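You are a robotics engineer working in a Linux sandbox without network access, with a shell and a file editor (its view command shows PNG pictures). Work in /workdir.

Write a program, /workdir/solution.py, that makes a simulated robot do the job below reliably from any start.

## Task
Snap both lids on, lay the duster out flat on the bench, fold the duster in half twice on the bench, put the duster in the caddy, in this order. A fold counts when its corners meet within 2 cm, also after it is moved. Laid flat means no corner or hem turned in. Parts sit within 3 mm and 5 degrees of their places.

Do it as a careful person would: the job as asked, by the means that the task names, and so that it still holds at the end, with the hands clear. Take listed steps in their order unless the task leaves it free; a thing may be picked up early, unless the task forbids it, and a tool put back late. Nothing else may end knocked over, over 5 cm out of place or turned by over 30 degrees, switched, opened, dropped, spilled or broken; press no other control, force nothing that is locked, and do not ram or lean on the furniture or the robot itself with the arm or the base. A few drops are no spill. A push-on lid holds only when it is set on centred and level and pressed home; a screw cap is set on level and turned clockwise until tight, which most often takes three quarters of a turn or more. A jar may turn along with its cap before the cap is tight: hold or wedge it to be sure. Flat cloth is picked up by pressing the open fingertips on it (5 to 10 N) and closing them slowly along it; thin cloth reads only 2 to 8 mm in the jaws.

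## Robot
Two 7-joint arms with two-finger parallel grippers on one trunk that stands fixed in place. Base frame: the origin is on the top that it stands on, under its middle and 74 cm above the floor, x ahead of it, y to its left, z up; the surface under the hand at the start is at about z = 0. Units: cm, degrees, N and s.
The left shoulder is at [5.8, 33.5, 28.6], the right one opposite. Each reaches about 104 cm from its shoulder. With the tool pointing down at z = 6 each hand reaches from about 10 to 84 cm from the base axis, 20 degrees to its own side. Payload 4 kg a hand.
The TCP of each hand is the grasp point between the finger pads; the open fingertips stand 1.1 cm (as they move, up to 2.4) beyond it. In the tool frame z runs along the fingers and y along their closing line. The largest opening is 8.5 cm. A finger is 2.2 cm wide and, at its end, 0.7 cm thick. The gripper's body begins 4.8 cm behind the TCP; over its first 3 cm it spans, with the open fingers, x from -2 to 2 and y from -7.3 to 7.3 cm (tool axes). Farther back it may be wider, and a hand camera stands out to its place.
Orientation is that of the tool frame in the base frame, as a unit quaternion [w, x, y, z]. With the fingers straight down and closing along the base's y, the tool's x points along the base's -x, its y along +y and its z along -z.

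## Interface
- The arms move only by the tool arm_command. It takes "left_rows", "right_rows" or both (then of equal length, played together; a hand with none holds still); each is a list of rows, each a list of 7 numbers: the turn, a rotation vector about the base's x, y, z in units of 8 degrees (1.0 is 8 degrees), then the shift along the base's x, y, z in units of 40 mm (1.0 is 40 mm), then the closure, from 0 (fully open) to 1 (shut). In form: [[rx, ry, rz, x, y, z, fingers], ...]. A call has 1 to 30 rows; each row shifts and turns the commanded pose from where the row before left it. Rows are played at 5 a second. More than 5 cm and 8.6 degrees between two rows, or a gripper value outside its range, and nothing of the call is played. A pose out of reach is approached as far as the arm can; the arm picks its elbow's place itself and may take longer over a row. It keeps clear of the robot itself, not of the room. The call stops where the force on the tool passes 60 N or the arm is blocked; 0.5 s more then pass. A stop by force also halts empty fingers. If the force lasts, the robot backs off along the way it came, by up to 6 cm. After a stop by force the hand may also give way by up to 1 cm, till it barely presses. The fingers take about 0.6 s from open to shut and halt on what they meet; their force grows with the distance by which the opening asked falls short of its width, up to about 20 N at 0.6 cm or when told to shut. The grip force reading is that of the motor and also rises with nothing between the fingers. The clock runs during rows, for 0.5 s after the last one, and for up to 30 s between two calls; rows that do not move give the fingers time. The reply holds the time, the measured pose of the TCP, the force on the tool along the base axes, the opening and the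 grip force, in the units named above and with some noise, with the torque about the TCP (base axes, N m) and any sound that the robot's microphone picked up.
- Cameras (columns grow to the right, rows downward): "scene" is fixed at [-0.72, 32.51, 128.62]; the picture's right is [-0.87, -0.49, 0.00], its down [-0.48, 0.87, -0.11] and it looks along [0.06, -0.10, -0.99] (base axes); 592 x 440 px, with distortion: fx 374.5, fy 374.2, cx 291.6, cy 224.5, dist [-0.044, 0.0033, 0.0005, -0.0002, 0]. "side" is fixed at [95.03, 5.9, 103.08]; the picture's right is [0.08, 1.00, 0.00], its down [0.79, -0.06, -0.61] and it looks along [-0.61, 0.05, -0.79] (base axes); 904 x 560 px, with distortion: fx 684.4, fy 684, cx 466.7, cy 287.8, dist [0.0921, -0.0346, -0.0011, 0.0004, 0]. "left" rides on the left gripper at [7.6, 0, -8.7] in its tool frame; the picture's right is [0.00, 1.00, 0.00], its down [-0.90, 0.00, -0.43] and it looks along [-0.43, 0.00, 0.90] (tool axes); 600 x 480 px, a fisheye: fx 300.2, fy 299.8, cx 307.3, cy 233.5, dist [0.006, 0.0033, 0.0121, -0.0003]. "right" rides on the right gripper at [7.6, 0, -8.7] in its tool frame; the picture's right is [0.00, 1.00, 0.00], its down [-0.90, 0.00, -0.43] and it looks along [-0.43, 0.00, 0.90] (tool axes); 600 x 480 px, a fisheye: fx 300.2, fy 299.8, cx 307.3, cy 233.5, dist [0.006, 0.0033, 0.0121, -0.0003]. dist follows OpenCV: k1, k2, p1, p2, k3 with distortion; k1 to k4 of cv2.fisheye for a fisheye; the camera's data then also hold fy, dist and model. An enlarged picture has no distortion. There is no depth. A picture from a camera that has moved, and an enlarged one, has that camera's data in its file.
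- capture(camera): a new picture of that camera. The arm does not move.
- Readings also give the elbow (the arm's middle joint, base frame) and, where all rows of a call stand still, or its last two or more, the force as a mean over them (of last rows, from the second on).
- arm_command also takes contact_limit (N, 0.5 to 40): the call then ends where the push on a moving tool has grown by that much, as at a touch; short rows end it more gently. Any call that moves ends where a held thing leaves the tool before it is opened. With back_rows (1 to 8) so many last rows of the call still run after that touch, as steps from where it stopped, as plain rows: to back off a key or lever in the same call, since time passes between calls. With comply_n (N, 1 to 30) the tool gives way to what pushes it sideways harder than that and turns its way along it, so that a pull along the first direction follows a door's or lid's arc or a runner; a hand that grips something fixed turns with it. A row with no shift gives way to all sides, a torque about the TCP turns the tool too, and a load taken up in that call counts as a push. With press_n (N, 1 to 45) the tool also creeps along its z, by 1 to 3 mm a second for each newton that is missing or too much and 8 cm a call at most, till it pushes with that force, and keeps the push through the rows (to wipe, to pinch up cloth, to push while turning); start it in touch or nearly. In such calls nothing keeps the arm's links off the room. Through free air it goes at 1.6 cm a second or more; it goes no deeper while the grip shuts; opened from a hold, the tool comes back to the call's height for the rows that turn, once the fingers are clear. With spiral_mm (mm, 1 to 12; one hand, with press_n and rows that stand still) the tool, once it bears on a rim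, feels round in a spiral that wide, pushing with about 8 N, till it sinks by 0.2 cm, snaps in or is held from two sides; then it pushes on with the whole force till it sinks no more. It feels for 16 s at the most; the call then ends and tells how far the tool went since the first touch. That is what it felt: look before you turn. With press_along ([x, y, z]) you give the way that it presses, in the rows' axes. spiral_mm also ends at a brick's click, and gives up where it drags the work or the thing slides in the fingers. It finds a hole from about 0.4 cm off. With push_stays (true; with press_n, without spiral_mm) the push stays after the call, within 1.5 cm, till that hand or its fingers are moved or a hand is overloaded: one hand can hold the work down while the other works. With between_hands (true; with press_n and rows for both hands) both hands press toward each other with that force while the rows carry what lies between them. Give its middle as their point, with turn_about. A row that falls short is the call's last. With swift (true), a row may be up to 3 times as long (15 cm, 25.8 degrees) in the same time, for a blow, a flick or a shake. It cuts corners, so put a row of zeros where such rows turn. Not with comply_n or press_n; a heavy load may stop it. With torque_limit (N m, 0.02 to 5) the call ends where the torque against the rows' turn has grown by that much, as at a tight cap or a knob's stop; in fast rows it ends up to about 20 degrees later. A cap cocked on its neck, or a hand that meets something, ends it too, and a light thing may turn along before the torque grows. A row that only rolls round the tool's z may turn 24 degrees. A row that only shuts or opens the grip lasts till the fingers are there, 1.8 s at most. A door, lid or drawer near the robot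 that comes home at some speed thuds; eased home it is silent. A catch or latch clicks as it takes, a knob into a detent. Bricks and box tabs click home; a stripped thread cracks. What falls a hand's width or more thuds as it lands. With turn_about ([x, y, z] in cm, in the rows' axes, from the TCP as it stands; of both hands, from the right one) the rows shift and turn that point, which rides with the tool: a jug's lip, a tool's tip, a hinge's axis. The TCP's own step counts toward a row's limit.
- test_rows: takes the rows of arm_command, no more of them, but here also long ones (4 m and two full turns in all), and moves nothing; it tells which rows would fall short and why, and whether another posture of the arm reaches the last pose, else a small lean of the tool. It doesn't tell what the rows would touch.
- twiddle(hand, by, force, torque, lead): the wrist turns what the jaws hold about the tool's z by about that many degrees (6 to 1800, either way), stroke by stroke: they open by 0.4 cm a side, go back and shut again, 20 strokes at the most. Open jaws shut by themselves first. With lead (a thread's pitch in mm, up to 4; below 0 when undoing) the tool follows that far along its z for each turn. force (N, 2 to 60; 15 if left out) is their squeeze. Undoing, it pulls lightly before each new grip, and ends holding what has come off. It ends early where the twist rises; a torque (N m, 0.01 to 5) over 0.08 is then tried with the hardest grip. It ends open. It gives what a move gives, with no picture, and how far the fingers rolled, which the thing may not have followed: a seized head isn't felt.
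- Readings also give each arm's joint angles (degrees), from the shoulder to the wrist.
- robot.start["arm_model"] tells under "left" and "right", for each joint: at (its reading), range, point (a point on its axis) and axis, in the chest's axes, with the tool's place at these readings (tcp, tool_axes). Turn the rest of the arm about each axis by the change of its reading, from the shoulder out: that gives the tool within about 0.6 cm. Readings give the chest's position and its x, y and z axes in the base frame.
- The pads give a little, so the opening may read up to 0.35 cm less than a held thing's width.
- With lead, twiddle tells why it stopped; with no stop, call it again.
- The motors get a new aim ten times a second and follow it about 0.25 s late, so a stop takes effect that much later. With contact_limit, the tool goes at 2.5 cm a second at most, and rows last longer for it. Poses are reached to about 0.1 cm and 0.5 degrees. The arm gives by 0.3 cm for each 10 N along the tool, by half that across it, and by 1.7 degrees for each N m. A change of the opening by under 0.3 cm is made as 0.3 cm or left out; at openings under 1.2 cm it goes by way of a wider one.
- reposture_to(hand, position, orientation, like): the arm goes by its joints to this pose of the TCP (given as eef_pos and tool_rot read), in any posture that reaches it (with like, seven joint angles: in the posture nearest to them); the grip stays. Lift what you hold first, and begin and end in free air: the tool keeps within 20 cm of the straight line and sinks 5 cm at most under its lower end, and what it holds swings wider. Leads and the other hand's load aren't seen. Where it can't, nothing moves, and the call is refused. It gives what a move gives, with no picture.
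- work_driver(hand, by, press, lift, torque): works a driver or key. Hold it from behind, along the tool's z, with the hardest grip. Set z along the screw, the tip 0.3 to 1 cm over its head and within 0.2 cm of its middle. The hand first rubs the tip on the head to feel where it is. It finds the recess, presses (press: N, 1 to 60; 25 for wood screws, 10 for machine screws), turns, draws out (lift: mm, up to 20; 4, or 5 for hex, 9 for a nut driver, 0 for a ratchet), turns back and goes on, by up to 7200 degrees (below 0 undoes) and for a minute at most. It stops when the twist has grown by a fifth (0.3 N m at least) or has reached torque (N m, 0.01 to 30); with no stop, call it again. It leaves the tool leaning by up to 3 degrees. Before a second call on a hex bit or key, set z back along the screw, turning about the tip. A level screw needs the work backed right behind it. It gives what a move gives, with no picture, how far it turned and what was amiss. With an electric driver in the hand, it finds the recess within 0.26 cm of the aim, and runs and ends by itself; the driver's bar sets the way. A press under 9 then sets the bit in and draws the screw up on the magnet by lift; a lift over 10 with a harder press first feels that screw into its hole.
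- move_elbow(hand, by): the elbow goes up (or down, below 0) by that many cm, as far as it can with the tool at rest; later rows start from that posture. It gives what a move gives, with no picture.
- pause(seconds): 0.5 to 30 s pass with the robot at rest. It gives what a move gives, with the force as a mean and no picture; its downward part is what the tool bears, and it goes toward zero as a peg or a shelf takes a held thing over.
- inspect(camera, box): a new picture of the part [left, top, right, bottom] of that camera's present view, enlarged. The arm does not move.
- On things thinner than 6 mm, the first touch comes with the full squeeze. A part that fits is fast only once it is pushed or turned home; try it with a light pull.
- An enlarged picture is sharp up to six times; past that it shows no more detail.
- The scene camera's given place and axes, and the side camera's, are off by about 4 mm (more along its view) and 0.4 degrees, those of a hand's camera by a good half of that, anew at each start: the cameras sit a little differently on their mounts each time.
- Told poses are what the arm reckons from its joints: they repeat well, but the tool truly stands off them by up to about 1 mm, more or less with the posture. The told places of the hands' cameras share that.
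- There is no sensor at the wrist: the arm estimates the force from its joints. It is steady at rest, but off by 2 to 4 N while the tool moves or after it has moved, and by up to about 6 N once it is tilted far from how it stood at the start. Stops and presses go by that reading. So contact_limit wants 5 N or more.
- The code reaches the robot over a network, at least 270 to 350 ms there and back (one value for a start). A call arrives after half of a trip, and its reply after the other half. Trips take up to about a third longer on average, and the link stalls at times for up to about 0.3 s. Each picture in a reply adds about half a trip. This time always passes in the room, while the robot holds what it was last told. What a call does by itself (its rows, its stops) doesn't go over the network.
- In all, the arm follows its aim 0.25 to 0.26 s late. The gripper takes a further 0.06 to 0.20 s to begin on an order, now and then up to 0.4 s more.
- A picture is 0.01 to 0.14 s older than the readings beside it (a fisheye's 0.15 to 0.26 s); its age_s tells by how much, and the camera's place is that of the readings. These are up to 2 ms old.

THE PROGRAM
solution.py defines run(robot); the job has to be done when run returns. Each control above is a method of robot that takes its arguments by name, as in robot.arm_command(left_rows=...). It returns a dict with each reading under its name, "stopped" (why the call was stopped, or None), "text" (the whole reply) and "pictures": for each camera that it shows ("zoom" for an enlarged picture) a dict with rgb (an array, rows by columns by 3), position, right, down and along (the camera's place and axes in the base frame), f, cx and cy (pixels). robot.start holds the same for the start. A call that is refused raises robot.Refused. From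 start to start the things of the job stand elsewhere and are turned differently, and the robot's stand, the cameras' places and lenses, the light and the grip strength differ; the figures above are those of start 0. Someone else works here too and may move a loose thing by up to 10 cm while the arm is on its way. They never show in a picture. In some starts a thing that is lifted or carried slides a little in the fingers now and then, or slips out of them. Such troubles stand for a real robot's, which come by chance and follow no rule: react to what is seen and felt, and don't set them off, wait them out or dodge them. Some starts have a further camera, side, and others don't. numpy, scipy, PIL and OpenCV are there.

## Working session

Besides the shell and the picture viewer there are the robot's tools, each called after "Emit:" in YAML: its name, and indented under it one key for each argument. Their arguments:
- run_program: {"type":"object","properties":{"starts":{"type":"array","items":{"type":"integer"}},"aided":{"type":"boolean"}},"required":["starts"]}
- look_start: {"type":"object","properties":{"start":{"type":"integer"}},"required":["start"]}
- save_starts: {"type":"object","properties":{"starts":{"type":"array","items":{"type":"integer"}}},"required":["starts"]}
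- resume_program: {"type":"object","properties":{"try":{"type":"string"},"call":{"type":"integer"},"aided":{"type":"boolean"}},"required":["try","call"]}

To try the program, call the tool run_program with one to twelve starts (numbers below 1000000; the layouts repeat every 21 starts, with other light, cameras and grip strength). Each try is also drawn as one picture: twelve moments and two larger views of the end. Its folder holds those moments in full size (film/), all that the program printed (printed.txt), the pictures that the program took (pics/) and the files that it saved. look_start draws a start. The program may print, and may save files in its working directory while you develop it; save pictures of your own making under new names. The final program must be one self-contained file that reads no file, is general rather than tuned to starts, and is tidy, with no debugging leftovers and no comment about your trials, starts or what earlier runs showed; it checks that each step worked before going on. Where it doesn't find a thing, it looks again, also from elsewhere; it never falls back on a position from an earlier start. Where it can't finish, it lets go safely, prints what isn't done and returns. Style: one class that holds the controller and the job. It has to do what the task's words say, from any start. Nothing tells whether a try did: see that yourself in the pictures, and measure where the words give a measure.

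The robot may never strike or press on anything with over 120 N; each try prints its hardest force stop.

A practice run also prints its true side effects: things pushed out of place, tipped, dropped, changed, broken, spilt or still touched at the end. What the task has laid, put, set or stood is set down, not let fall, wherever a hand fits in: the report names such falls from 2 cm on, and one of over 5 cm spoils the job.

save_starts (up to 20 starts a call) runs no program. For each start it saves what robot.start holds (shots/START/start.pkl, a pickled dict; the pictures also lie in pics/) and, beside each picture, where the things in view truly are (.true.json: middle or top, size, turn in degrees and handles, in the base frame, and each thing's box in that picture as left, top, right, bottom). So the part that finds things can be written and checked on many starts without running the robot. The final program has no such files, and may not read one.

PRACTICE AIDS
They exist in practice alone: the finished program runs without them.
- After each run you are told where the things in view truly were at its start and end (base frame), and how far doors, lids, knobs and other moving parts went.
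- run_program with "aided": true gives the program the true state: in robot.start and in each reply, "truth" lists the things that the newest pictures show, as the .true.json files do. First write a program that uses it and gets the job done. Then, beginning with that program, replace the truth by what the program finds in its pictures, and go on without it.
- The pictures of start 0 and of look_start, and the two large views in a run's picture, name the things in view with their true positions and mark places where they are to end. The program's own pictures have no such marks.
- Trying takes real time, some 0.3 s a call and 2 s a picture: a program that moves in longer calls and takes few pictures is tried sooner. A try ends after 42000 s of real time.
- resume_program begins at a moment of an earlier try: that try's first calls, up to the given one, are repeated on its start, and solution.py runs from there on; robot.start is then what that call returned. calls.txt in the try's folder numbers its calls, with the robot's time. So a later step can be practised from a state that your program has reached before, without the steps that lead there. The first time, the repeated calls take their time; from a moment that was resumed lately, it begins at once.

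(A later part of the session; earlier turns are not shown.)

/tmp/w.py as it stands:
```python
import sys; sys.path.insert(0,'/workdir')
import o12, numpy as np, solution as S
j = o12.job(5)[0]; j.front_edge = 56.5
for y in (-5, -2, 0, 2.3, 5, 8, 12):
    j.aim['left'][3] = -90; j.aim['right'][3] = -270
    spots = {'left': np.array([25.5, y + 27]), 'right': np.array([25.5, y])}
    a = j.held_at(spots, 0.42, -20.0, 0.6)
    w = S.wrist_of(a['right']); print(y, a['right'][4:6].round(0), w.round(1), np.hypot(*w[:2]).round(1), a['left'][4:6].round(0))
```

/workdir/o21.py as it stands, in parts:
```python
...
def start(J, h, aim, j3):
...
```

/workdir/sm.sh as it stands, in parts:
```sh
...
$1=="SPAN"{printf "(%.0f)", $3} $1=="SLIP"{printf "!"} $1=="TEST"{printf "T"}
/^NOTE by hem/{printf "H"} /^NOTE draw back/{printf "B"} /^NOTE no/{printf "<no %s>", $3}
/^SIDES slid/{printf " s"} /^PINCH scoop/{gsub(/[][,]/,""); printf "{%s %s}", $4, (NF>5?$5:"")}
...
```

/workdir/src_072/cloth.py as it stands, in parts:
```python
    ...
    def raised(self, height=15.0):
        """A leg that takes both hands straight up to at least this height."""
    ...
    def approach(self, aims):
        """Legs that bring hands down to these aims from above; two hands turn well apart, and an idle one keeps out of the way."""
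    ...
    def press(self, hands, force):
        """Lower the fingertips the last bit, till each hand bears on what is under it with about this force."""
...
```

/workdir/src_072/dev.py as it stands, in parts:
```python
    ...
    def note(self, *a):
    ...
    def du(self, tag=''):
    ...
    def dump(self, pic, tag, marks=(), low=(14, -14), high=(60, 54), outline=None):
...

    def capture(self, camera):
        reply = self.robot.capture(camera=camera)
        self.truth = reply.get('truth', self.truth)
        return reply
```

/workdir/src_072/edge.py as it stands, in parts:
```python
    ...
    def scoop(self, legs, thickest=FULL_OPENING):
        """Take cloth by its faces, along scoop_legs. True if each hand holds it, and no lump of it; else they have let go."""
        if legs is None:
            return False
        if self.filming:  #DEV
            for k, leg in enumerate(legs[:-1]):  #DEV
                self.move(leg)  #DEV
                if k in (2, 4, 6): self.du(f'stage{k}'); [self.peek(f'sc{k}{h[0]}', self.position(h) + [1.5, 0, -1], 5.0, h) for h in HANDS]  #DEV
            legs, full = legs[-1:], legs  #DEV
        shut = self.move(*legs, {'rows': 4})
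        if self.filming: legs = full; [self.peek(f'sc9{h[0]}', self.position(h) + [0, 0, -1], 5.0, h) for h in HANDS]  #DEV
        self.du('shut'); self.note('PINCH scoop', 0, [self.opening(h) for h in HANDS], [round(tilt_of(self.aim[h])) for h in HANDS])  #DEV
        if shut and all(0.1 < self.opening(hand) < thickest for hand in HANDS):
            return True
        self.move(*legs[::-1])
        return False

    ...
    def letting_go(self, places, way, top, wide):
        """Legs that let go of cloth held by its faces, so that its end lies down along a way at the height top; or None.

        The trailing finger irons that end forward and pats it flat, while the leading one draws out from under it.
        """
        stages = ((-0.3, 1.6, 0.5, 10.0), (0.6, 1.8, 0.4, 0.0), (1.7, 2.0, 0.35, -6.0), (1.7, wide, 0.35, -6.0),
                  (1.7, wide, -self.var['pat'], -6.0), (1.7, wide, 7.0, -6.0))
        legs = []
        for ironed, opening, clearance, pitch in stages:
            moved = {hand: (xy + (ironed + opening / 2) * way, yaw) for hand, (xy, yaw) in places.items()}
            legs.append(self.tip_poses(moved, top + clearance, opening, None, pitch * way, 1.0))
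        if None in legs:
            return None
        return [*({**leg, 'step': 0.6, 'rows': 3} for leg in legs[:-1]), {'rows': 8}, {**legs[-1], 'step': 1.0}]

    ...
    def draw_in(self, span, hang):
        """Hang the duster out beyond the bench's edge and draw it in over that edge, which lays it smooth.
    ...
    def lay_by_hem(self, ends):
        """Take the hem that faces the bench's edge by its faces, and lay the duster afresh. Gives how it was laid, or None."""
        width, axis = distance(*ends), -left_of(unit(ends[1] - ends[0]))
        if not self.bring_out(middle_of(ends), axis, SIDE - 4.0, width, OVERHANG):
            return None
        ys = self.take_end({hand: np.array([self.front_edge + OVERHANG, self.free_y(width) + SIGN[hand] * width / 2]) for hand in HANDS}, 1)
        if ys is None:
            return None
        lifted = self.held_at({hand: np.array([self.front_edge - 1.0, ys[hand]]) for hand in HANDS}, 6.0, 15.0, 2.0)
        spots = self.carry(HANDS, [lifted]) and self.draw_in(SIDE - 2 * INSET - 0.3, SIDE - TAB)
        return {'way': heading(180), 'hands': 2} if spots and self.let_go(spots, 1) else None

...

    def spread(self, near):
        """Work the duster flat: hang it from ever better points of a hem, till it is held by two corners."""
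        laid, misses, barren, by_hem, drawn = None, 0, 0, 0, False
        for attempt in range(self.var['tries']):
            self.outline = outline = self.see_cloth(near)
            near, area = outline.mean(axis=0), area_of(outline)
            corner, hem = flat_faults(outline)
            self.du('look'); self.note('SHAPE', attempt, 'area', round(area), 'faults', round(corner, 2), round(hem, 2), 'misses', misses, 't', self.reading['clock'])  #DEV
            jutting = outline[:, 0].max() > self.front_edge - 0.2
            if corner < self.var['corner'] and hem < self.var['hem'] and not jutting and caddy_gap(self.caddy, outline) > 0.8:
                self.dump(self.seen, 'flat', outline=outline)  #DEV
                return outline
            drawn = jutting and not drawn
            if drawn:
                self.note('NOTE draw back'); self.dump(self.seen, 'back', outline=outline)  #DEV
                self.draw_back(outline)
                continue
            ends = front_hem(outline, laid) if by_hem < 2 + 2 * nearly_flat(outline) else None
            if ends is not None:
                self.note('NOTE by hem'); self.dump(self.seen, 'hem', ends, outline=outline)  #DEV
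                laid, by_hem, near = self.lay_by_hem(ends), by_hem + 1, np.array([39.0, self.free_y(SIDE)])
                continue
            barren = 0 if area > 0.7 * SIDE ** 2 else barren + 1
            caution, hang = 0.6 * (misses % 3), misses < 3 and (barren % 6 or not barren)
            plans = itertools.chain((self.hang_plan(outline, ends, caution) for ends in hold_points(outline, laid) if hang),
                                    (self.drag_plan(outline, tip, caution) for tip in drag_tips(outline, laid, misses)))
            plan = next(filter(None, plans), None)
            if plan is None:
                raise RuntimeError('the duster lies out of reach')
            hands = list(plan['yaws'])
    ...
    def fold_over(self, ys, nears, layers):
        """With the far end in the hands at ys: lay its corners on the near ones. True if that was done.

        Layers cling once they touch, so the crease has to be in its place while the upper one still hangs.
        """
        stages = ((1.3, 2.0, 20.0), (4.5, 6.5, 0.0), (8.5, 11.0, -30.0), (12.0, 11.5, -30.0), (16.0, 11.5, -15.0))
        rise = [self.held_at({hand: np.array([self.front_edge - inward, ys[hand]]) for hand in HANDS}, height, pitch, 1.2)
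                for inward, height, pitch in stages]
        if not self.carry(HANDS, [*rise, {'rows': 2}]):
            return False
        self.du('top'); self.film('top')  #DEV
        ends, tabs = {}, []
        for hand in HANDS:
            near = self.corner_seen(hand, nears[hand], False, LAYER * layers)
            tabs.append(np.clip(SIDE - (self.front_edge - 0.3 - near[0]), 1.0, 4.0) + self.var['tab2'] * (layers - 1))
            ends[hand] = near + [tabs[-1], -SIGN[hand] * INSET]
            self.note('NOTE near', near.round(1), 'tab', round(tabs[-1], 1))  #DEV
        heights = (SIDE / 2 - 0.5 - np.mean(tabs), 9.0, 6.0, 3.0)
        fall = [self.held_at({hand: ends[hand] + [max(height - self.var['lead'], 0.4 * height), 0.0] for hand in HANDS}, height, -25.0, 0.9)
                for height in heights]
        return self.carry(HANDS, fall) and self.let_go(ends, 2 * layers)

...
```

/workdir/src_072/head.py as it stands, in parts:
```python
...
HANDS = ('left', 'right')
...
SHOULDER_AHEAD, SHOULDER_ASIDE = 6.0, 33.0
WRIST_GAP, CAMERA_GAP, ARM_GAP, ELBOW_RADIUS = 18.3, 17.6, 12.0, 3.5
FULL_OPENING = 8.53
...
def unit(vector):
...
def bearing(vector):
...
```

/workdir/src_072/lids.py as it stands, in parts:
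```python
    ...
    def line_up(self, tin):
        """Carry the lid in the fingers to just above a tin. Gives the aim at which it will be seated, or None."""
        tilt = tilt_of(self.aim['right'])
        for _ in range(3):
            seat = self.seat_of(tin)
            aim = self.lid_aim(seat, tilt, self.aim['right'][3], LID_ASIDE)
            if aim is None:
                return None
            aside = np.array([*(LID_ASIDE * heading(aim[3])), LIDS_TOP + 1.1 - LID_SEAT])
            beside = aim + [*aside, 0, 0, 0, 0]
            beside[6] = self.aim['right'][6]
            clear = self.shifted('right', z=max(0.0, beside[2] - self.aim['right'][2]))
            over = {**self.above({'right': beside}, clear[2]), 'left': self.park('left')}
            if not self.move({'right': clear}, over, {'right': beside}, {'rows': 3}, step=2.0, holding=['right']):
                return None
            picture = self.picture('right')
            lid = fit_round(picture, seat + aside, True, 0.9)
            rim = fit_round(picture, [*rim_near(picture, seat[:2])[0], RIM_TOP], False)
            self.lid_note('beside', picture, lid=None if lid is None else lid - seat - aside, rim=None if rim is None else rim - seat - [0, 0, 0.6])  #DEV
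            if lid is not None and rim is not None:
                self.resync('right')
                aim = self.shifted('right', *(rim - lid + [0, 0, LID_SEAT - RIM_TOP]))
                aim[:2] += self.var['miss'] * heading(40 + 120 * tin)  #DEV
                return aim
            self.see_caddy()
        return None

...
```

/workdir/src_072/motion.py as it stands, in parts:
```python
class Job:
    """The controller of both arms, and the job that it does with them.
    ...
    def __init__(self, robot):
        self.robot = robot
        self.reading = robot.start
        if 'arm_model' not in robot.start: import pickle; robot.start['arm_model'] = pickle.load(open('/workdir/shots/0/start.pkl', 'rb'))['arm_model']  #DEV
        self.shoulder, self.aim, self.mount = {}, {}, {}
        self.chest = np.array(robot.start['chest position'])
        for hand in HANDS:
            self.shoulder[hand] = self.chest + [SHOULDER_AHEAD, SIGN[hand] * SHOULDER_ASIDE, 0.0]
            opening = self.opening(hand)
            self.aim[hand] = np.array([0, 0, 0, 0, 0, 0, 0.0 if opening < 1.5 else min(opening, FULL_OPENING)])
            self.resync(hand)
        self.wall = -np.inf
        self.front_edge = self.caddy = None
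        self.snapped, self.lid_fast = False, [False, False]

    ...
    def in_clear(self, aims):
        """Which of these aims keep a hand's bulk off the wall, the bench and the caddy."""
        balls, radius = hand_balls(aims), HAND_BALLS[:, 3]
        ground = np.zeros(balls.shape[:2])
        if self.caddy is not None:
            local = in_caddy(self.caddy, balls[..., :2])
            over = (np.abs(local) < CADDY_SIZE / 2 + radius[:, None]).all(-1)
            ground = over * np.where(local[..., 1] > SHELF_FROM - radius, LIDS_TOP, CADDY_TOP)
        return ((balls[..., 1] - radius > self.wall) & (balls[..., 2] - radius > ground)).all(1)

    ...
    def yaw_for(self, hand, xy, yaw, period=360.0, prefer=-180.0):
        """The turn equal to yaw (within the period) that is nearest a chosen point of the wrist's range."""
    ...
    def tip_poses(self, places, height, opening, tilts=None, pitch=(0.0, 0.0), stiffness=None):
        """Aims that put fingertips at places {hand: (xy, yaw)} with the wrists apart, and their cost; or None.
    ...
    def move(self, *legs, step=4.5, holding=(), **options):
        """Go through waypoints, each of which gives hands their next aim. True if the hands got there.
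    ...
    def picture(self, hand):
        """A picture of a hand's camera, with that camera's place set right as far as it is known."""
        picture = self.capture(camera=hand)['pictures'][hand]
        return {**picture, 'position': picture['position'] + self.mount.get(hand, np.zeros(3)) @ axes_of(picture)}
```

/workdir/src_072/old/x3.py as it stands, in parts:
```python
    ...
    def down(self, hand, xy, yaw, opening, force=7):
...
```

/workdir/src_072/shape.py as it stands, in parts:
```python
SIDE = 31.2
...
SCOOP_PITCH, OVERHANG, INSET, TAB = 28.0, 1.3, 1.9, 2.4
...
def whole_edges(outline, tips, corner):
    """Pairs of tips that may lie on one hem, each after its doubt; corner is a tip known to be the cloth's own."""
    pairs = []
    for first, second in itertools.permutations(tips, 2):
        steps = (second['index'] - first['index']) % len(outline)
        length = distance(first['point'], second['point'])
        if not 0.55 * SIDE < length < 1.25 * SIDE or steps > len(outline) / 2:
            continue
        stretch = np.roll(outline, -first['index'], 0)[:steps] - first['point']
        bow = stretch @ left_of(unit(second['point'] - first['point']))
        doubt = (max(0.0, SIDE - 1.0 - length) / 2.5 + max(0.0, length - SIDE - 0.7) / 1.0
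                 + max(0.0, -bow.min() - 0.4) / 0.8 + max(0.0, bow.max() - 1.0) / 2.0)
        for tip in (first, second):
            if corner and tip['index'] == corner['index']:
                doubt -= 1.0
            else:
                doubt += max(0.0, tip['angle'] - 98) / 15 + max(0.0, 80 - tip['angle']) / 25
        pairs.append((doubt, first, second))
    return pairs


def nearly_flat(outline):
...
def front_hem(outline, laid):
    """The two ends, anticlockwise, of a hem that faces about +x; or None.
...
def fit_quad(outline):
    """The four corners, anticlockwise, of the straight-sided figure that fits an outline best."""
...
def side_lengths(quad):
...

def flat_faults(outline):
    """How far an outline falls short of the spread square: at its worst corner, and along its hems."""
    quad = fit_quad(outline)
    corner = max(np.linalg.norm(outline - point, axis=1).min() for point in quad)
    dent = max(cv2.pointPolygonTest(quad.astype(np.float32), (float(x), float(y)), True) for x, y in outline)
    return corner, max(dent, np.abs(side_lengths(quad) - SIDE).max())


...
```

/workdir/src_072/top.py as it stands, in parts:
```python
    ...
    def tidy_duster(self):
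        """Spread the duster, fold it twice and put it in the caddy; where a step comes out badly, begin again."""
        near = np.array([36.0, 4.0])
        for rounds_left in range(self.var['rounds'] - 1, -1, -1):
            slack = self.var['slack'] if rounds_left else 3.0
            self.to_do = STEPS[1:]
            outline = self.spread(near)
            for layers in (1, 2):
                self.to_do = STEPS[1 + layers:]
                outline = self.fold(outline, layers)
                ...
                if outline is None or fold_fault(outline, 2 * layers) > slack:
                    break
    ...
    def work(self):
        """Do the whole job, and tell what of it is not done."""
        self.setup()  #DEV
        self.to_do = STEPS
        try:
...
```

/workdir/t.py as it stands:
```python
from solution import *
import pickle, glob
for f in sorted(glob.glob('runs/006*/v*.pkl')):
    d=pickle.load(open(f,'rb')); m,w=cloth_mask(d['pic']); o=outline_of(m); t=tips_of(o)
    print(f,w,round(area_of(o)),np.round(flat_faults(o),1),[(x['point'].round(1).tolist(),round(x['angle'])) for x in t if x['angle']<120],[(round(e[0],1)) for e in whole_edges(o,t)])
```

```bash
cd /workdir; python3 - <<'EOF'
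def sub(f, a, b):
    s = open(f).read(); assert s.count(a) == 1, (f, a, s.count(a)); open(f, 'w').write(s.replace(a, b))
sub('src/head.py', "WRIST_GAP, CAMERA_GAP, ARM_GAP, ELBOW_RADIUS = 18.3, 17.6, 12.0, 3.5", "WRIST_GAP, CAMERA_GAP, ARM_GAP, TRUNK_GAP, ELBOW_RADIUS = 18.3, 17.6, 12.0, 14.2, 3.5")
sub('src/motion.py', '''        """Which of these aims keep a hand's bulk off the wall, the bench and the caddy."""''', '''        """Which of these aims keep a hand's bulk off the wall, the bench, the caddy and the robot's trunk."""''')
sub('src/motion.py', '''        return ((balls[..., 1] - radius > self.wall) & (balls[..., 2] - radius > ground)).all(1)''',
 '''        off_trunk = np.linalg.norm(balls[..., :2] - self.chest[:2], axis=-1) - radius > TRUNK_RADIUS
        return ((balls[..., 1] - radius > self.wall) & (balls[..., 2] - radius > ground) & off_trunk).all(1)''')
sub('src/head.py', "WRIST_GAP, CAMERA_GAP, ARM_GAP, TRUNK_GAP, ELBOW_RADIUS = 18.3, 17.6, 12.0, 14.2, 3.5", "WRIST_GAP, CAMERA_GAP, ARM_GAP = 18.3, 17.6, 12.0\nELBOW_RADIUS, TRUNK_RADIUS = 3.5, 6.7")
sub('src/shape.py', '''        pairs.append((doubt, first, second))
    return pairs
''', '''        pairs.append((doubt, first, second, length))
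    # A short side next to one of full length has a hem turned in at its end.
    sound = {tip['index'] for doubt, *ends, length in pairs if doubt < 0.6 and length > SIDE - 1.0 for tip in ends}
    return [(doubt + 2.0 * (length < SIDE - 2.0 and any(tip['index'] in sound for tip in ends)), *ends) for doubt, *ends, length in pairs]
''')
sub('src/shape.py', '''def flat_faults(outline):
    """How far an outline falls short of the spread square: at its worst corner, and along its hems."""
    quad = fit_quad(outline)
    corner = max(np.linalg.norm(outline - point, axis=1).min() for point in quad)
    dent = max(cv2.pointPolygonTest(quad.astype(np.float32), (float(x), float(y)), True) for x, y in outline)
    return corner, max(dent, np.abs(side_lengths(quad) - SIDE).max())
''', '''def corner_faults(outline, quad):
    return np.linalg.norm(outline[:, None] - quad, axis=2).min(axis=0)


def flat_faults(outline):
    """How far an outline falls short of the spread square: at its worst corner, and along its hems."""
    quad = fit_quad(outline)
    dent = max(cv2.pointPolygonTest(quad.astype(np.float32), (float(x), float(y)), True) for x, y in outline)
    return corner_faults(outline, quad).max(), max(dent, np.abs(side_lengths(quad) - SIDE).max())
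''')
sub('src/edge.py', "self.draw_in(SIDE - 2 * INSET - 0.3, SIDE - TAB)", "self.draw_in(min(SIDE - 2 * INSET - 0.3, ys['left'] - ys['right'] + 1.0), SIDE - TAB)")
sub('src/edge.py', '''    def spread(self, near):''', '''    def wipe_corner(self, outline):
        """Brush the worst corner outward with a fingertip that just clears the cloth, while the other hand holds that down."""
        quad = fit_quad(outline)
        corner = quad[np.argmax(corner_faults(outline, quad))]
        outward = unit(corner - quad.mean(axis=0))
        wiper, holder = HANDS if outward[1] > 0 else HANDS[::-1]
        yaws = {hand: self.yaw_for(hand, corner - back * outward, bearing(outward) + 90, 180) for hand, back in ((wiper, 8.0), (holder, 33.0))}
        legs = [self.tip_poses({wiper: (corner - back * outward, yaws[wiper]), holder: (corner - 33.0 * outward, yaws[holder])}, 0.3, FULL_OPENING)
                for back in (12.0, 8.5, 5.0)]
        if None not in legs and self.move(*self.approach(legs[0])):
            self.press([holder], 6.0)
            self.move(*({wiper: leg[wiper]} for leg in legs), {'rows': 2}, step=0.5); self.du('wiped')
            self.move(self.raised(6.0), step=1.0)

    def spread(self, near):''')
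sub('src/edge.py', "        laid, misses, barren, by_hem, drawn = None, 0, 0, 0, False\n", "        laid, misses, barren, by_hem, wipes, drawn, wiped = None, 0, 0, 0, 0, False, False\n        by_hem = self.var.get('by_hem', 0)  #DEV\n")
sub('src/edge.py', "if corner < self.var['corner'] and", "if corner < self.var['corner'] + 0.08 * min(wipes, 4) and")
sub('src/edge.py', '''            ends = front_hem(outline, laid) if''', '''            wiped = by_hem > 1 and nearly_flat(outline) and corner > hem and not wiped
            if wiped:
                self.note('NOTE wipe'); self.dump(self.seen, 'wipe', outline=outline)  #DEV
                self.wipe_corner(outline)
                wipes += 1
                continue
            ends = front_hem(outline, laid) if''')
EOF
cat > src/y11.py <<'EOF'

    var = dict(tries=40, corner=1.0, hem=1.1, lead=2.0, pat=0.15, miss=0.0, tab2=1.0, rounds=1, slack=1.2, lids_only=False, by_hem=2)
    def setup(self): pass
    def test(self):
        self.truth = self.robot.start['truth']; self.front_edge = 56.56; self.caddy = np.array([29.4, -17.1, -92.]); self.wall = -45.4
        self.mount = {'left': np.array([-0.04,  0.08, -0.16]), 'right': np.array([0.16, 0.1 , 0.13])}
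        self.tidy_duster()

def run(robot):
    Job(robot).test()
EOF
./mk.sh cloth.py lids.py edge.py top.py y11.py; python3 /tmp/w.py; cat o18.py | head -40
```

```text
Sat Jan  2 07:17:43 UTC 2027
-5 [-23.  -4.] [12.7 -7.2 31.4] 14.6 [ -5. -18.]
-2 [-20.   4.] [14.3  0.2 32. ] 14.3 [  8. -10.]
0 [-20.   2.] [14.3  1.1 32. ] 14.3 [  8. -12.]
2.3 [-20.  -0.] [14.3  2.3 32. ] 14.5 [  8. -14.]
5 [-20.   2.] [14.3  6.1 32. ] 15.5 [16.  0.]
8 [-20.  -0.] [14.3  8.  32. ] 16.4 [ 8. 18.]
12 [-20.  -0.] [14.3 12.  32. ] 18.6 [-5. 26.]
import numpy as np, solution as S, sys, time
from solution import *
from o12 import job
def ik(J, h, aim, q=None, w=np.array([1,1,0,1,1,1,1.])):
    m = J.robot.start['arm_model'][h]; s = -SIGN[h]; az = J.azimuth(h, wrist_of(aim))
    q = np.array([s*az, 30, 0, 80, 0, 70, s*(aim[3]-az+180)], float) if q is None else q.copy()
    for _ in range(40):
        axes, points, tcp, rot = arm_chain(m, q)
        miss = np.r_[aim[:3]-J.chest-tcp, (tool_rotation(aim[3], aim[4:6])*rot.inv()).as_rotvec()]
        q += np.clip(np.degrees(w*(np.linalg.pinv(np.vstack([np.cross(axes, tcp-points).T, axes.T])*w)@miss)), -10, 10)
    return q
def follow(J, h, path):
    m = J.robot.start['arm_model'][h]; q = np.array(J.reading[h+'_joint angles'], float); Q = []
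    for aim in path[1:]:
        axes, points, tcp, rot = arm_chain(m, q)
        miss = np.r_[aim[:3]-J.chest-tcp, (tool_rotation(aim[3], aim[4:6])*rot.inv()).as_rotvec()]
        q = q + np.clip(np.degrees(np.linalg.pinv(np.vstack([np.cross(axes, tcp-points).T, axes.T]))@miss), -25, 25); Q.append(q)
    r = np.array(m['range']); Q = np.array(Q); mar = np.minimum(Q-r[:,0], r[:,1]-Q).min(0)
    return int(np.argmin(mar))+1, round(mar.min())
def evaluate(J, yaws, v=3):
    y = J.free_y(15.6); ys = {'left': y+5.9, 'right': y-5.9}
    P = J.stow_plans(ys, yaws); out = []
    if P:
        J.reading = dict(J.reading)
        for h in HANDS: J.aim[h] = P[0]['low'][h].copy(); J.reading[h+'_joint angles'] = ik(J, h, J.aim[h])
    for p in P:
        paths = J.paths([{h: l[h] for h in HANDS if h in l} for l in [*p['scoop'], *p['lift'], *p['legs'], *p['off']]], 4.5, 8.2)
        wall = J.elbow_path('right', paths['right'])[:, 1].min() - J.wall; J.arms_apart(paths); lim = [follow(J, h, paths[h]) for h in HANDS]
        ok = wall > 5.5 and J.least > 12 and min(l[1] for l in lim) > 0
        out.append((ok, f"{'*' if ok else ' '}c{p['cost']:.0f} t{p['turn']:.0f} w{bearing(p['lay']['way']):.0f} wall{wall:.0f} gap{J.least:.0f} {lim}"))
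    return out
if __name__ == '__main__':
    for n in map(int, sys.argv[1:]) if sys.argv[1:] else range(21):
        J, c, w = job(n); t = time.time()
        print(f'{n:2d} caddy {c.round(0)} tray {S.from_caddy(c,S.TRAY_MIDDLE).round(0)} wall {w:.0f}')
        for yaws in ((-90.0, 90.0), (90.0, 90.0), (-90.0, -90.0)):
            o = evaluate(J, yaws); good = [s for ok, s in o if ok]
            print('    ', yaws, len(o), len(good), good[:1] or [s for _, s in o[:2]], 'rank', [ok for ok, _ in o].index(True) if good else None, f'{time.time()-t:.0f}s', flush=True)
```

```bash
cd /workdir; nproc; mkdir -p /tmp/o; cp solution.py /tmp/o/; (for k in "0 1 2 3 4" "5 6 7 8 9" "10 11 12 13 14" "15 16 17 18 19 20"; do python3 o18.py $k > "/tmp/o/s_${k// /_}.txt" 2>&1 & done; wait); cat /tmp/o/s_0* /tmp/o/s_5* /tmp/o/s_10* /tmp/o/s_15* | cut -c1-150
```

```text
2
 0 caddy [ 35. -26.  28.] tray [ 36. -29.] wall -46
     (-90.0, 90.0) 28 10 ['*c28 t12 w12 wall9 gap15 [(7, 4), (6, 15)]'] rank 2 10s
     (90.0, 90.0) 40 17 ['*c41 t28 w28 wall6 gap15 [(6, 27), (6, 24)]'] rank 0 23s
     (-90.0, -90.0) 28 9 ['*c50 t4 w4 wall11 gap20 [(7, 25), (4, 13)]'] rank 6 33s
 1 caddy [ 40. -26.  89.] tray [ 43. -26.] wall -56
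     (-90.0, 90.0) 20 6 ['*c20 t-1 w-1 wall22 gap15 [(6, 23), (6, 16)]'] rank 0 8s
     (90.0, 90.0) 36 6 ['*c38 t-1 w-1 wall17 gap20 [(6, 27), (4, 18)]'] rank 0 21s
     (-90.0, -90.0) 24 12 ['*c38 t-1 w-1 wall16 gap20 [(6, 27), (4, 18)]'] rank 0 29s
 2 caddy [ 28. -17. -86.] tray [ 25. -17.] wall -46
     (-90.0, 90.0) 12 6 ['*c25 t4 w4 wall13 gap15 [(7, 18), (4, 7)]'] rank 0 7s
     (90.0, 90.0) 24 7 ['*c43 t4 w4 wall7 gap20 [(6, 27), (4, 5)]'] rank 1 18s
     (-90.0, -90.0) 24 11 ['*c40 t4 w4 wall6 gap20 [(7, 21), (4, 5)]'] rank 0 28s
 3 caddy [ 29. -32.  97.] tray [ 33. -31.] wall -56
     (-90.0, 90.0) 26 11 ['*c23 t7 w7 wall17 gap13 [(7, 17), (4, 12)]'] rank 0 10s
     (90.0, 90.0) 38 12 ['*c39 t7 w7 wall12 gap17 [(6, 27), (4, 11)]'] rank 0 23s
     (-90.0, -90.0) 28 13 ['*c41 t7 w7 wall12 gap14 [(7, 3), (4, 11)]'] rank 0 33s
 4 caddy [ 31. -25. -72.] tray [ 28. -26.] wall -46
     (-90.0, 90.0) 18 7 ['*c30 t10 w10 wall10 gap14 [(7, 11), (4, 9)]'] rank 1 9s
     (90.0, 90.0) 20 10 ['*c42 t18 w18 wall7 gap16 [(6, 27), (4, 14)]'] rank 0 19s
     (-90.0, -90.0) 16 2 ['*c60 t-88 w92 wall11 gap18 [(6, 23), (4, 1)]'] rank 5 28s
 5 caddy [ 29. -17. -92.] tray [ 26. -17.] wall -46
     (-90.0, 90.0) 12 6 ['*c23 t-2 w-2 wall13 gap15 [(7, 20), (4, 6)]'] rank 0 7s
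     (90.0, 90.0) 28 10 ['*c40 t-2 w-2 wall8 gap20 [(6, 27), (4, 5)]'] rank 0 18s
     (-90.0, -90.0) 22 15 ['*c40 t-2 w-2 wall8 gap20 [(7, 27), (4, 5)]'] rank 0 27s
 6 caddy [ 32. -20. -28.] tray [ 30. -23.] wall -46
     (-90.0, 90.0) 28 15 ['*c21 t-28 w-28 wall13 gap15 [(6, 23), (4, 6)]'] rank 0 10s
     (90.0, 90.0) 40 21 ['*c43 t-28 w-28 wall12 gap20 [(6, 28), (4, 4)]'] rank 0 22s
     (-90.0, -90.0) 28 22 ['*c42 t-28 w-28 wall12 gap20 [(6, 28), (4, 3)]'] rank 0 32s
 7 caddy [ 32. -23.   7.] tray [ 32. -26.] wall -46
     (-90.0, 90.0) 24 23 ['*c17 t7 w7 wall10 gap15 [(7, 16), (4, 10)]'] rank 0 10s
     (90.0, 90.0) 32 26 ['*c35 t7 w7 wall9 gap20 [(6, 27), (4, 10)]'] rank 0 21s
     (-90.0, -90.0) 32 17 ['*c40 t-1 w-1 wall10 gap20 [(7, 20), (4, 10)]'] rank 1 33s
 8 caddy [ 33. -27.  48.] tray [ 36. -29.] wall -46
     (-90.0, 90.0) 18 9 ['*c46 t-34 w-34 wall14 gap15 [(4, 20), (4, 8)]'] rank 2 7s
     (90.0, 90.0) 40 18 ['*c47 t32 w32 wall6 gap12 [(6, 27), (6, 24)]'] rank 6 20s
     (-90.0, -90.0) 18 14 ['*c65 t24 w-156 wall9 gap19 [(7, 4), (4, 12)]'] rank 2 28s
 9 caddy [ 36. -22.  16.] tray [ 37. -26.] wall -46
     (-90.0, 90.0) 28 20 ['*c19 t16 w16 wall10 gap15 [(7, 14), (6, 12)]'] rank 0 11s
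     (90.0, 90.0) 34 28 ['*c35 t16 w16 wall7 gap20 [(6, 27), (6, 23)]'] rank 0 23s
     (-90.0, -90.0) 34 14 ['*c38 t8 w8 wall9 gap20 [(7, 12), (4, 14)]'] rank 1 33s
10 caddy [ 33. -19.  55.] tray [ 36. -22.] wall -46
     (-90.0, 90.0) 16 11 ['*c27 t-35 w-35 wall14 gap15 [(6, 23), (4, 9)]'] rank 0 8s
     (90.0, 90.0) 40 18 ['*c40 t55 w55 wall10 gap12 [(6, 28), (6, 19)]'] rank 0 21s
     (-90.0, -90.0) 16 9 ['*c46 t-35 w-35 wall12 gap20 [(6, 26), (4, 6)]'] rank 0 29s
11 caddy [ 31. -24. 171.] tray [ 31. -21.] wall -46
     (-90.0, 90.0) 28 18 ['*c17 t-9 w-9 wall13 gap15 [(6, 23), (4, 10)]'] rank 0 10s
     (90.0, 90.0) 40 24 ['*c34 t-9 w-9 wall10 gap20 [(6, 27), (4, 8)]'] rank 0 23s
     (-90.0, -90.0) 28 26 ['*c34 t-9 w-9 wall9 gap20 [(6, 27), (4, 8)]'] rank 0 33s
12 caddy [ 34. -23. 159.] tray [ 35. -20.] wall -46
     (-90.0, 90.0) 28 20 ['*c17 t-21 w-21 wall13 gap15 [(6, 24), (4, 10)]'] rank 0 10s
     (90.0, 90.0) 40 21 ['*c36 t-21 w-21 wall10 gap20 [(6, 27), (4, 6)]'] rank 0 23s
     (-90.0, -90.0) 28 21 ['*c36 t-21 w-21 wall10 gap20 [(6, 27), (4, 6)]'] rank 0 33s
13 caddy [ 31. -30. 165.] tray [ 32. -26.] wall -56
     (-90.0, 90.0) 28 22 ['*c18 t-15 w-15 wall21 gap15 [(6, 23), (4, 9)]'] rank 0 10s
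     (90.0, 90.0) 40 26 ['*c35 t-15 w-15 wall14 gap20 [(6, 27), (4, 8)]'] rank 0 23s
     (-90.0, -90.0) 28 22 ['*c35 t-15 w-15 wall14 gap20 [(6, 27), (4, 8)]'] rank 0 32s
14 caddy [  33.  -35. -152.] tray [ 32. -32.] wall -56
     (-90.0, 90.0) 26 7 ['*c29 t4 w4 wall16 gap15 [(7, 22), (4, 10)]'] rank 4 10s
     (90.0, 90.0) 40 15 ['*c38 t20 w20 wall12 gap13 [(6, 27), (4, 16)]'] rank 2 22s
     (-90.0, -90.0) 26 10 ['*c45 t4 w4 wall11 gap13 [(7, 4), (4, 11)]'] rank 3 29s
15 caddy [ 32. -35.  78.] tray [ 35. -36.] wall -56
     (-90.0, 90.0) 18 12 ['*c29 t-4 w-4 wall14 gap15 [(4, 22), (4, 13)]'] rank 0 8s
     (90.0, 90.0) 36 12 ['*c46 t-4 w-4 wall15 gap20 [(6, 27), (4, 11)]'] rank 4 21s
     (-90.0, -90.0) 16 12 ['*c46 t-4 w-4 wall15 gap17 [(7, 16), (4, 11)]'] rank 0 28s
16 caddy [ 32. -13. 122.] tray [ 35. -11.] wall -46
     (-90.0, 90.0) 18 0 [' c28 t-42 w-42 wall17 gap15 [(6, 25), (7, -13)]', ' c30 t32 w32 wall14 gap15 [(7, -9), (4, 18)]'] rank None 11s
     (90.0, 90.0) 22 8 ['*c41 t32 w32 wall13 gap20 [(6, 26), (4, 19)]'] rank 0 22s
     (-90.0, -90.0) 36 15 ['*c39 t-58 w122 wall13 gap20 [(6, 26), (4, 3)]'] rank 0 36s
17 caddy [ 33. -20.   4.] tray [ 33. -24.] wall -46
     (-90.0, 90.0) 28 22 ['*c15 t4 w4 wall11 gap15 [(7, 22), (4, 10)]'] rank 0 11s
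     (90.0, 90.0) 32 28 ['*c33 t4 w4 wall9 gap20 [(6, 27), (4, 10)]'] rank 0 23s
     (-90.0, -90.0) 36 21 ['*c33 t4 w4 wall9 gap20 [(7, 16), (4, 10)]'] rank 0 35s
18 caddy [ 29. -35.   1.] tray [ 29. -39.] wall -51
     (-90.0, 90.0) 18 8 ['*c71 t-7 w-7 wall17 gap13 [(7, 6), (4, 5)]'] rank 6 9s
     (90.0, 90.0) 2 0 [' c98 t83 w-97 wall10 gap1 [(4, 20), (4, 13)]', ' c100 t83 w-97 wall10 gap1 [(4, 23), (4, 13)]'] rank None 16s
     (-90.0, -90.0) 12 3 ['*c93 t1 w-179 wall12 gap20 [(6, 27), (4, 3)]'] rank 6 25s
19 caddy [ 39. -18.  82.] tray [ 43. -19.] wall -46
     (-90.0, 90.0) 12 8 ['*c20 t-8 w-8 wall13 gap15 [(6, 23), (6, 16)]'] rank 0 6s
     (90.0, 90.0) 30 10 ['*c39 t-8 w-8 wall12 gap20 [(6, 27), (4, 14)]'] rank 0 18s
     (-90.0, -90.0) 22 10 ['*c39 t-8 w-8 wall11 gap20 [(6, 27), (4, 15)]'] rank 0 26s
20 caddy [ 34. -20.  22.] tray [ 35. -24.] wall -46
     (-90.0, 90.0) 26 16 ['*c21 t14 w14 wall12 gap15 [(7, 14), (4, 13)]'] rank 0 7s
     (90.0, 90.0) 34 26 ['*c35 t22 w22 wall6 gap20 [(6, 28), (6, 21)]'] rank 0 12s
     (-90.0, -90.0) 32 12 ['*c41 t6 w6 wall9 gap20 [(7, 18), (4, 12)]'] rank 2 17s
```

Emit:
resume_program:
  try: "072_start47"
  call: 366
  aided: true

```text
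start 47: the program ran to its end; ended at 1344 s after 107 calls; force stops 0; side effects: none; picture: runs/076_start47/film.png
truly, at the start (base frame, cm): pot lid middle [40.8, -6.9, 3.0], turned -92.0 degrees; pot lid middle [40.0, -28.1, 3.0], turned -92.0 degrees; duster middle [26.1, 10.9, 2.1], its own corners [[32.4, 15.0, 0.1], [37.2, 9.7, 1.8], [18.9, 11.1, 2.9], [18.5, 18.5, 0.1]], 20% lying open; bench top [16.5, 35.0, 0.0], turned -90.0 degrees; caddy top [25.8, -17.0, 0.6], turned 88.0 degrees; yellow plug middle [35.8, 75.5, 2.1], turned 90.0 degrees; yellow lead middle [45.3, 79.3, 1.7]; yellow plug middle [35.8, 83.0, 2.1], turned 90.0 degrees; caddy middle [29.4, -17.1, 2.3], turned -92.0 degrees; red plug middle [35.8, 87.5, 2.1], turned 90.0 degrees; red lead middle [45.3, 91.2, 1.7]; red plug middle [35.8, 95.0, 2.1], turned 90.0 degrees; listening rig middle [35.6, 94.5, 7.7], turned 90.0 degrees
truly, at the end (base frame, cm): pot lid middle [40.6, -13.9, 4.7], turned -90.0 degrees; pot lid middle [40.3, -21.1, 4.7], turned -90.0 degrees; duster middle [24.7, -17.5, 1.0], its own corners [[31.9, -25.2, 1.5], [32.3, -24.8, 0.7], [32.4, -24.8, 0.8], [32.1, -24.9, 1.0]], 27% lying open; bench top [16.5, 35.0, 0.0], turned -90.0 degrees; caddy top [25.8, -17.0, 0.6], turned 88.0 degrees; caddy middle [29.4, -17.1, 2.3], turned -92.0 degrees; yellow plug middle [35.8, 75.5, 2.1], turned 90.0 degrees; yellow lead middle [45.3, 79.3, 1.7]
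```

```bash
cd /workdir; grep -E "^(DUSTER|SHAPE|NOTE|GAPS|CHECK)" runs/076_start47/log.txt | cut -c1-200
```

```text
DUSTER look own [[53.7, 32.7, 0.1], [52.7, 2.6, 0.9], [23.0, 0.0, 0.2], [22.4, 30.9, 0.8]] open 0.99 top 1.0 sides 30.1 29.8 30.9 31.4 diag 44.9 41.5
SHAPE 0 area 990 faults 1.48 0.98 misses 0 t 1022.5
NOTE wipe
DUSTER wiped own [[53.7, 32.7, 0.1], [54.3, 1.2, 0.3], [23.0, 0.0, 0.2], [22.4, 30.9, 0.8]] open 0.99 top 0.8 sides 31.5 31.3 30.9 31.4 diag 44.9 43.6
DUSTER look own [[53.7, 32.7, 0.1], [53.2, 1.8, 1.6], [23.0, 0.0, 0.2], [22.4, 30.9, 0.8]] open 0.99 top 1.6 sides 30.9 30.3 30.9 31.4 diag 44.9 42.4
SHAPE 1 area 992 faults 1.13 0.76 misses 0 t 1039.6
NOTE by hem
NOTE far [[57.6, 30.9], [56.8, -0.1]]
DUSTER shut own [[56.7, 30.9, 2.3], [56.2, -0.1, 1.6], [25.3, 0.0, 0.1], [26.4, 30.8, 0.8]] open 1.0 top 2.3 sides 31.0 30.9 30.8 30.3 diag 44.1 42.9
DUSTER held own [[25.8, 30.6, 3.1], [25.3, 0.1, 1.7], [56.1, 0.4, 0.5], [55.1, 31.7, 0.1]] open 1.0 top 3.1 sides 30.5 30.8 31.3 29.5 diag 42.9 43.5
NOTE pat [6, 3] [[21.0, 0.0], [6.0, 0.0]]
DUSTER off own [[23.6, 31.3, 0.1], [24.5, -0.1, 0.1], [56.1, 0.4, 0.5], [55.1, 31.7, 0.1]] open 1.0 top 0.6 sides 31.4 31.6 31.3 31.5 diag 44.8 44.1
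DUSTER look own [[23.6, 31.3, 0.1], [24.5, -0.1, 0.1], [56.1, 0.4, 0.5], [55.1, 31.7, 0.1]] open 1.0 top 0.6 sides 31.4 31.6 31.3 31.5 diag 44.8 44.1
SHAPE 2 area 996 faults 0.64 0.61 misses 0 t 1095.5
NOTE draw back
DUSTER look own [[20.3, 31.4, 0.1], [21.0, -0.1, 0.1], [52.5, 0.3, 0.5], [51.7, 31.4, 0.1]] open 1.0 top 0.6 sides 31.5 31.5 31.1 31.4 diag 44.8 44.0
SHAPE 3 area 997 faults 0.63 0.79 misses 0 t 1111.5
DUSTER slid own [[25.5, 31.3, 0.1], [25.7, 0.0, 0.1], [57.4, -0.1, 0.4], [56.9, 31.0, -0.1]] open 1.0 top 0.6 sides 31.3 31.7 31.1 31.4 diag 44.8 44.0
NOTE far [[57.2, 30.9], [57.4, 0.0]]
DUSTER shut own [[25.5, 31.3, 0.1], [25.7, 0.0, 0.1], [56.5, 0.0, 2.2], [56.5, 30.9, 2.0]] open 1.0 top 2.2 sides 31.3 30.9 30.9 31.1 diag 44.1 43.7
DUSTER top own [[25.5, 31.3, 0.1], [25.7, 0.0, 0.1], [40.2, 0.2, 13.3], [40.3, 30.9, 13.1]] open 0.59 top 13.3 sides 31.3 19.6 30.7 19.7 diag 36.8 36.6
NOTE near [25.6 31.2] tab 1.0
NOTE near [26.1 -0.1] tab 1.0
DUSTER held own [[24.9, 31.4, 0.1], [25.7, 0.0, 0.1], [26.6, -0.1, 2.4], [26.8, 31.0, 2.5]] open 0.51 top 2.5 sides 31.4 2.5 31.1 3.1 diag 31.6 31.1
NOTE pat [2, 5] [[16.0, -10.0], [6.0, 0.0]]
DUSTER off own [[24.9, 31.4, 0.1], [25.7, -0.1, 0.1], [25.8, -0.4, 0.2], [25.0, 30.9, 1.1]] open 0.51 top 1.1 sides 31.5 0.3 31.3 1.1 diag 31.8 31.0
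GAPS fold1 along [ 0.5 -0.4 -0.5  0.3] across [-16.   15.6  15.8 -15.4] z [0.1 0.1 0.2 1.1] top 1.1 max 1.1
CHECK 1 0.76
DUSTER slid own [[57.9, 16.0, 0.0], [26.3, 15.9, 0.1], [26.1, 15.9, 0.2], [57.5, 15.7, 1.0]] open 0.5 top 1.0 sides 31.6 0.2 31.4 1.1 diag 31.8 31.2
NOTE far [[57.8, 15.4], [57.7, 0.2]]
DUSTER shut own [[56.8, 15.8, 2.5], [26.7, 16.3, 0.1], [26.6, 16.3, 0.2], [56.7, 15.6, 2.6]] open 0.48 top 2.6 sides 30.2 0.1 30.2 0.2 diag 30.3 30.1
DUSTER top own [[40.4, 15.9, 13.4], [26.7, 16.3, 0.1], [26.6, 16.3, 0.2], [40.3, 15.7, 13.3]] open 0.29 top 13.4 sides 19.1 0.1 19.0 0.2 diag 19.1 19.0
NOTE near [26.6 15.9] tab 2.5
NOTE near [26.4  0.5] tab 2.3
DUSTER held own [[28.5, 16.0, 3.4], [26.6, 16.2, 0.1], [26.5, 16.2, 0.5], [28.4, 15.9, 3.3]] open 0.26 top 3.4 sides 3.8 0.4 3.4 0.2 diag 3.5 3.7
NOTE pat [3, 6] [[12.0, 4.0], [9.0, -8.0]]
DUSTER off own [[26.9, 16.5, 0.9], [26.5, 16.4, 0.1], [26.4, 16.3, 0.2], [26.8, 16.4, 0.4]] open 0.27 top 1.6 sides 0.9 0.2 0.5 0.5 diag 0.9 0.4
GAPS fold2 along [-0.2  0.1  0.2 -0.2] across [-0.1  0.   0.1 -0. ] z [0.9 0.1 0.2 0.4] top 1.6 max 0.9
CHECK 2 0.54
DUSTER slid own [[58.2, -0.1, 0.5], [58.0, 0.3, -1.2], [58.6, 0.2, -0.6], [58.3, 0.2, -0.1]] open 0.27 top 1.6 sides 1.8 0.9 0.6 0.7 diag 1.2 1.1
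DUSTER shut own [[56.8, 0.2, 3.4], [56.9, 0.5, 3.0], [56.9, 0.5, 3.4], [56.8, 0.3, 3.3]] open 0.25 top 3.4 sides 0.5 0.4 0.2 0.1 diag 0.3 0.4
GAPS hang along [-0.1 -0.   0.1  0. ] across [-0.1  0.1  0.1 -0. ] z [19.4 19.  19.3 19.3] top 19.4 max 0.5
GAPS laid along [-0.1  0.1  0.1 -0. ] across [-0.2  0.1  0.2 -0.1] z [4.  3.7 4.  3.9] top 4.0 max 0.4
GAPS stow along [-0.3  0.1  0.2 -0.1] across [-0.3  0.1  0.1  0. ] z [1.5 0.7 0.8 1. ] top 2.5 max 1.0
CHECK stow (np.float64(0.34), np.True_, array([15.5, 15.9, 15.7, 15.9]))
```

```bash
cd /workdir; python3 - <<'EOF'
def sub(f, a, b):
    s = open(f).read(); assert s.count(a) == 1, (f, a, s.count(a)); open(f, 'w').write(s.replace(a, b))
E = 'src/edge.py'
sub(E, "{'rows': 2}, step=0.5); self.du('wiped')", "{'rows': 2}, step=0.5)\n            self.du('wiped'); self.note('NOTE Wipe')  #DEV")
sub(E, "        laid, misses, barren, by_hem, wipes, drawn, wiped = None, 0, 0, 0, 0, False, False\n        by_hem = self.var.get('by_hem', 0)  #DEV\n", "        laid, misses, barren, by_hem, drawn = None, 0, 0, 0, False\n")
sub(E, "for attempt in range(self.var['tries']):", "for attempt in range(45):")
sub(E, "if corner < self.var['corner'] + 0.08 * min(wipes, 4) and hem < self.var['hem'] and", "if corner < (1.0 if attempt < 35 else 1.3) and hem < 1.1 and")
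sub(E, '''            wiped = by_hem > 1 and nearly_flat(outline) and corner > hem and not wiped
            if wiped:
                self.note('NOTE wipe'); self.dump(self.seen, 'wipe', outline=outline)  #DEV
                self.wipe_corner(outline)
                wipes += 1
                continue
''', '')
sub(E, '''  #DEV
                laid, by_hem, near =''', '''  #DEV
                if nearly_flat(outline) and corner > hem:
                    self.wipe_corner(outline)
                laid, by_hem, near =''')
sub(E, "-self.var['pat']", "-0.15")
sub(E, "1.0, 4.0) + self.var['tab2'] * (layers - 1))", "1.0, 4.0) + 1.0 * (layers > 1))")
sub(E, "max(height - self.var['lead'], 0.4 * height)", "max(height - 2.0, 0.4 * height)")
s = open(E).read(); a = s.index("        if self.filming:  #DEV"); b = s.index("        shut = self.move(*legs"); s = s[:a] + s[b:]
s = ''.join(l for l in s.splitlines(True) if 'if self.filming: legs' not in l); open(E, 'w').write(s)
T = 'src/top.py'
sub(T, "range(self.var['rounds'] - 1, -1, -1)", "(2, 1, 0)")
sub(T, "self.var['slack'] if", "1.2 if")
sub(T, "        self.setup()  #DEV\n", "")
s = open('src/lids.py').read(); open('src/lids.py', 'w').write(''.join(l for l in s.splitlines(True) if "self.var['miss']" not in l))
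sub('src/motion.py', "picture = self.capture(camera=hand)['pictures'][hand]", "picture = self.robot.capture(camera=hand)['pictures'][hand]")
open('src/end.py', 'w').write('''

def run(robot):
    Job(robot).work()
''')
D = 'src/dev.py'
s = open(D).read(); a = s.index("    def capture(self, camera):")
s = s[:a] + '''    def spy(self):
        capture = self.robot.capture
        def spied(camera):
            reply = capture(camera=camera)
            self.truth = reply.get('truth', self.truth)
            return reply
        self.capture = spied
'''
open(D, 'w').write(s)
sub('src/motion.py', "        self.shoulder, self.aim, self.mount = {}, {}, {}\n", "        self.spy()  #DEV\n        self.shoulder, self.aim, self.mount = {}, {}, {}\n")
EOF
cat > mk.sh <<'EOF'
#!/bin/bash
# dev build
cd /workdir/src; cat head.py shape.py caddy.py motion.py dev.py cloth.py lids.py edge.py top.py "${1:-end.py}" | sed 's/self.robot.capture(camera=hand)/self.capture(camera=hand)/' > ../solution.py; python3 -m py_compile ../solution.py; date
EOF
cat > fin.sh <<'EOF'
#!/bin/bash
# final build
cd /workdir/src; cat head.py shape.py caddy.py motion.py cloth.py lids.py edge.py top.py end.py | grep -v '#DEV' > ../solution.py; python3 -m py_compile ../solution.py; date
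EOF
chmod +x fin.sh; ./fin.sh; grep -nE "self\.(var|note|du|dump|seen|gaps|film|peek|trace|least|lid_note|things|truth)\b" solution.py; python3 -m pyflakes solution.py; wc solution.py; awk 'length>140' solution.py | wc -l;  awk 'length>130' solution.py | wc -l; awk 'length>120' solution.py | wc -l
```

```text
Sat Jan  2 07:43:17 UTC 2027
805:            self.seen = self.look(near, 35 + 2 * attempt)
806:            if caddy_gone(self.seen, self.caddy):
808:            mask, whole = cloth_mask(self.seen, height)
 1591 10888 87036 solution.py
4
22
78
python3.13: No module named pyflakes
```

```bash
cd /workdir; ./mk.sh; cat /tmp/t.py | head -20; sed -i 's/^\/^NOTE by hem\/{printf "H"}/\/^NOTE by hem\/{printf "H"}/' sm.sh; timeout 300 python3 /tmp/t.py 2>&1 | tail -5
```

```text
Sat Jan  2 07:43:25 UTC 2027
import sys, os; sys.path.insert(0, '/workdir'); os.chdir('/workdir')
import pickle, numpy as np, solution as S, fake, time
from o12 import job
from o18 import ik
L = lambda k: pickle.load(open(f'/workdir/runs/069_start38/{k}.pkl', 'rb'))
class F(fake.Fake):
    def arm_command(s, **k):
        r = super().arm_command(**k)
        for h in S.HANDS:
            w, x, y, z = r[h + '_tool_rot']; r[h + '_elbow'] = [0, 0, 0]
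        return r
    def move_elbow(s, **k): return s.r
def mk(keys):
    J, c, w = job(38); J.robot = F(38, [f'/workdir/runs/069_start38/{k}.pkl' for k in keys]); J.robot.start['truth'] = []
    J.note = lambda *a: print(*a) if not str(a[0]).startswith(('  .', 'DUSTER', 'GAPS')) else None
    J.dump = lambda *a, **k: None; J.true_caddy = lambda: c
    mv = J.move
    def move(*a, **k):
        ok = mv(*a, **k)
        for h in S.HANDS: J.reading[h + '_joint angles'] = ik(J, h, J.aim[h]).tolist()
Traceback (most recent call last):
  File "/tmp/t.py", line 25, in <module>
    J = mk(['v13_hem', 'v14_corner', 'v15_corner', 'v16_back', 'v17_flat']); J.var['tries'] = 4
                                                                             ^^^^^
AttributeError: 'Job' object has no attribute 'var'
```

```bash
cd /workdir; sed -i "s/; J.var\['tries'\] = 4//" /tmp/t.py; sed -i 's/^    J.dump = /    J.spy(); J.dump = /' /tmp/t.py; timeout 400 python3 /tmp/t.py 2>&1 | tail -25 | cut -c1-160
```

```text
CADDY None true [ 33. -20.   4.]
SHAPE 1 area 998 faults 0.56 0.51 misses 0 t 45.5
spread 1.1008033752441406
SIDES slid [[25.7, 30.6], [26.3, -0.9], [58.0, -1.1], [57.3, 30.5]]
NOTE far [[56.4, 29.7], [57.2, -1.5]]
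PINCH scoop 0 [0.5, 0.5] [0, -6]
NOTE near [25. 30.] tab 1.0
NOTE near [25.8 -1.6] tab 1.0
NOTE pat [0, 0] [[21.0, 0.0], [6.0, 0.0]]
SIDES [31.8 15.8 32.1 15.8]
0.8930654633998465
CADDY [ 0.1 -0.   0. ] true [ 33. -20.   4.]
SIDES slid [[43.2, -0.5], [58.6, -0.5], [58.8, 15.1], [43.5, 15.6]]
STOW (-90.0, 90.0) 17
PLAN cost 15 turn 4 way 4 least 15.3
PINCH scoop 0 [0.5, 0.5] [-6, -8]
True 3.4602415561676025
{'left': array([ 41.0377248 ,  48.7983048 ,  -0.5       , -85.95551729,
         0.        ,   0.        ,   8.53      ]), 'right': array([  34.9622752 ,  -19.81677758,    8.5       , -180.        ,
          0.        ,    0.        ,    8.53      ])}
Traceback (most recent call last):
  File "/tmp/t.py", line 30, in <module>
    J = mk(['v09_plan', 'v10_plan', 'v11_plan']); J.var['tries'] = 2
                                                  ^^^^^
AttributeError: 'Job' object has no attribute 'var'
```

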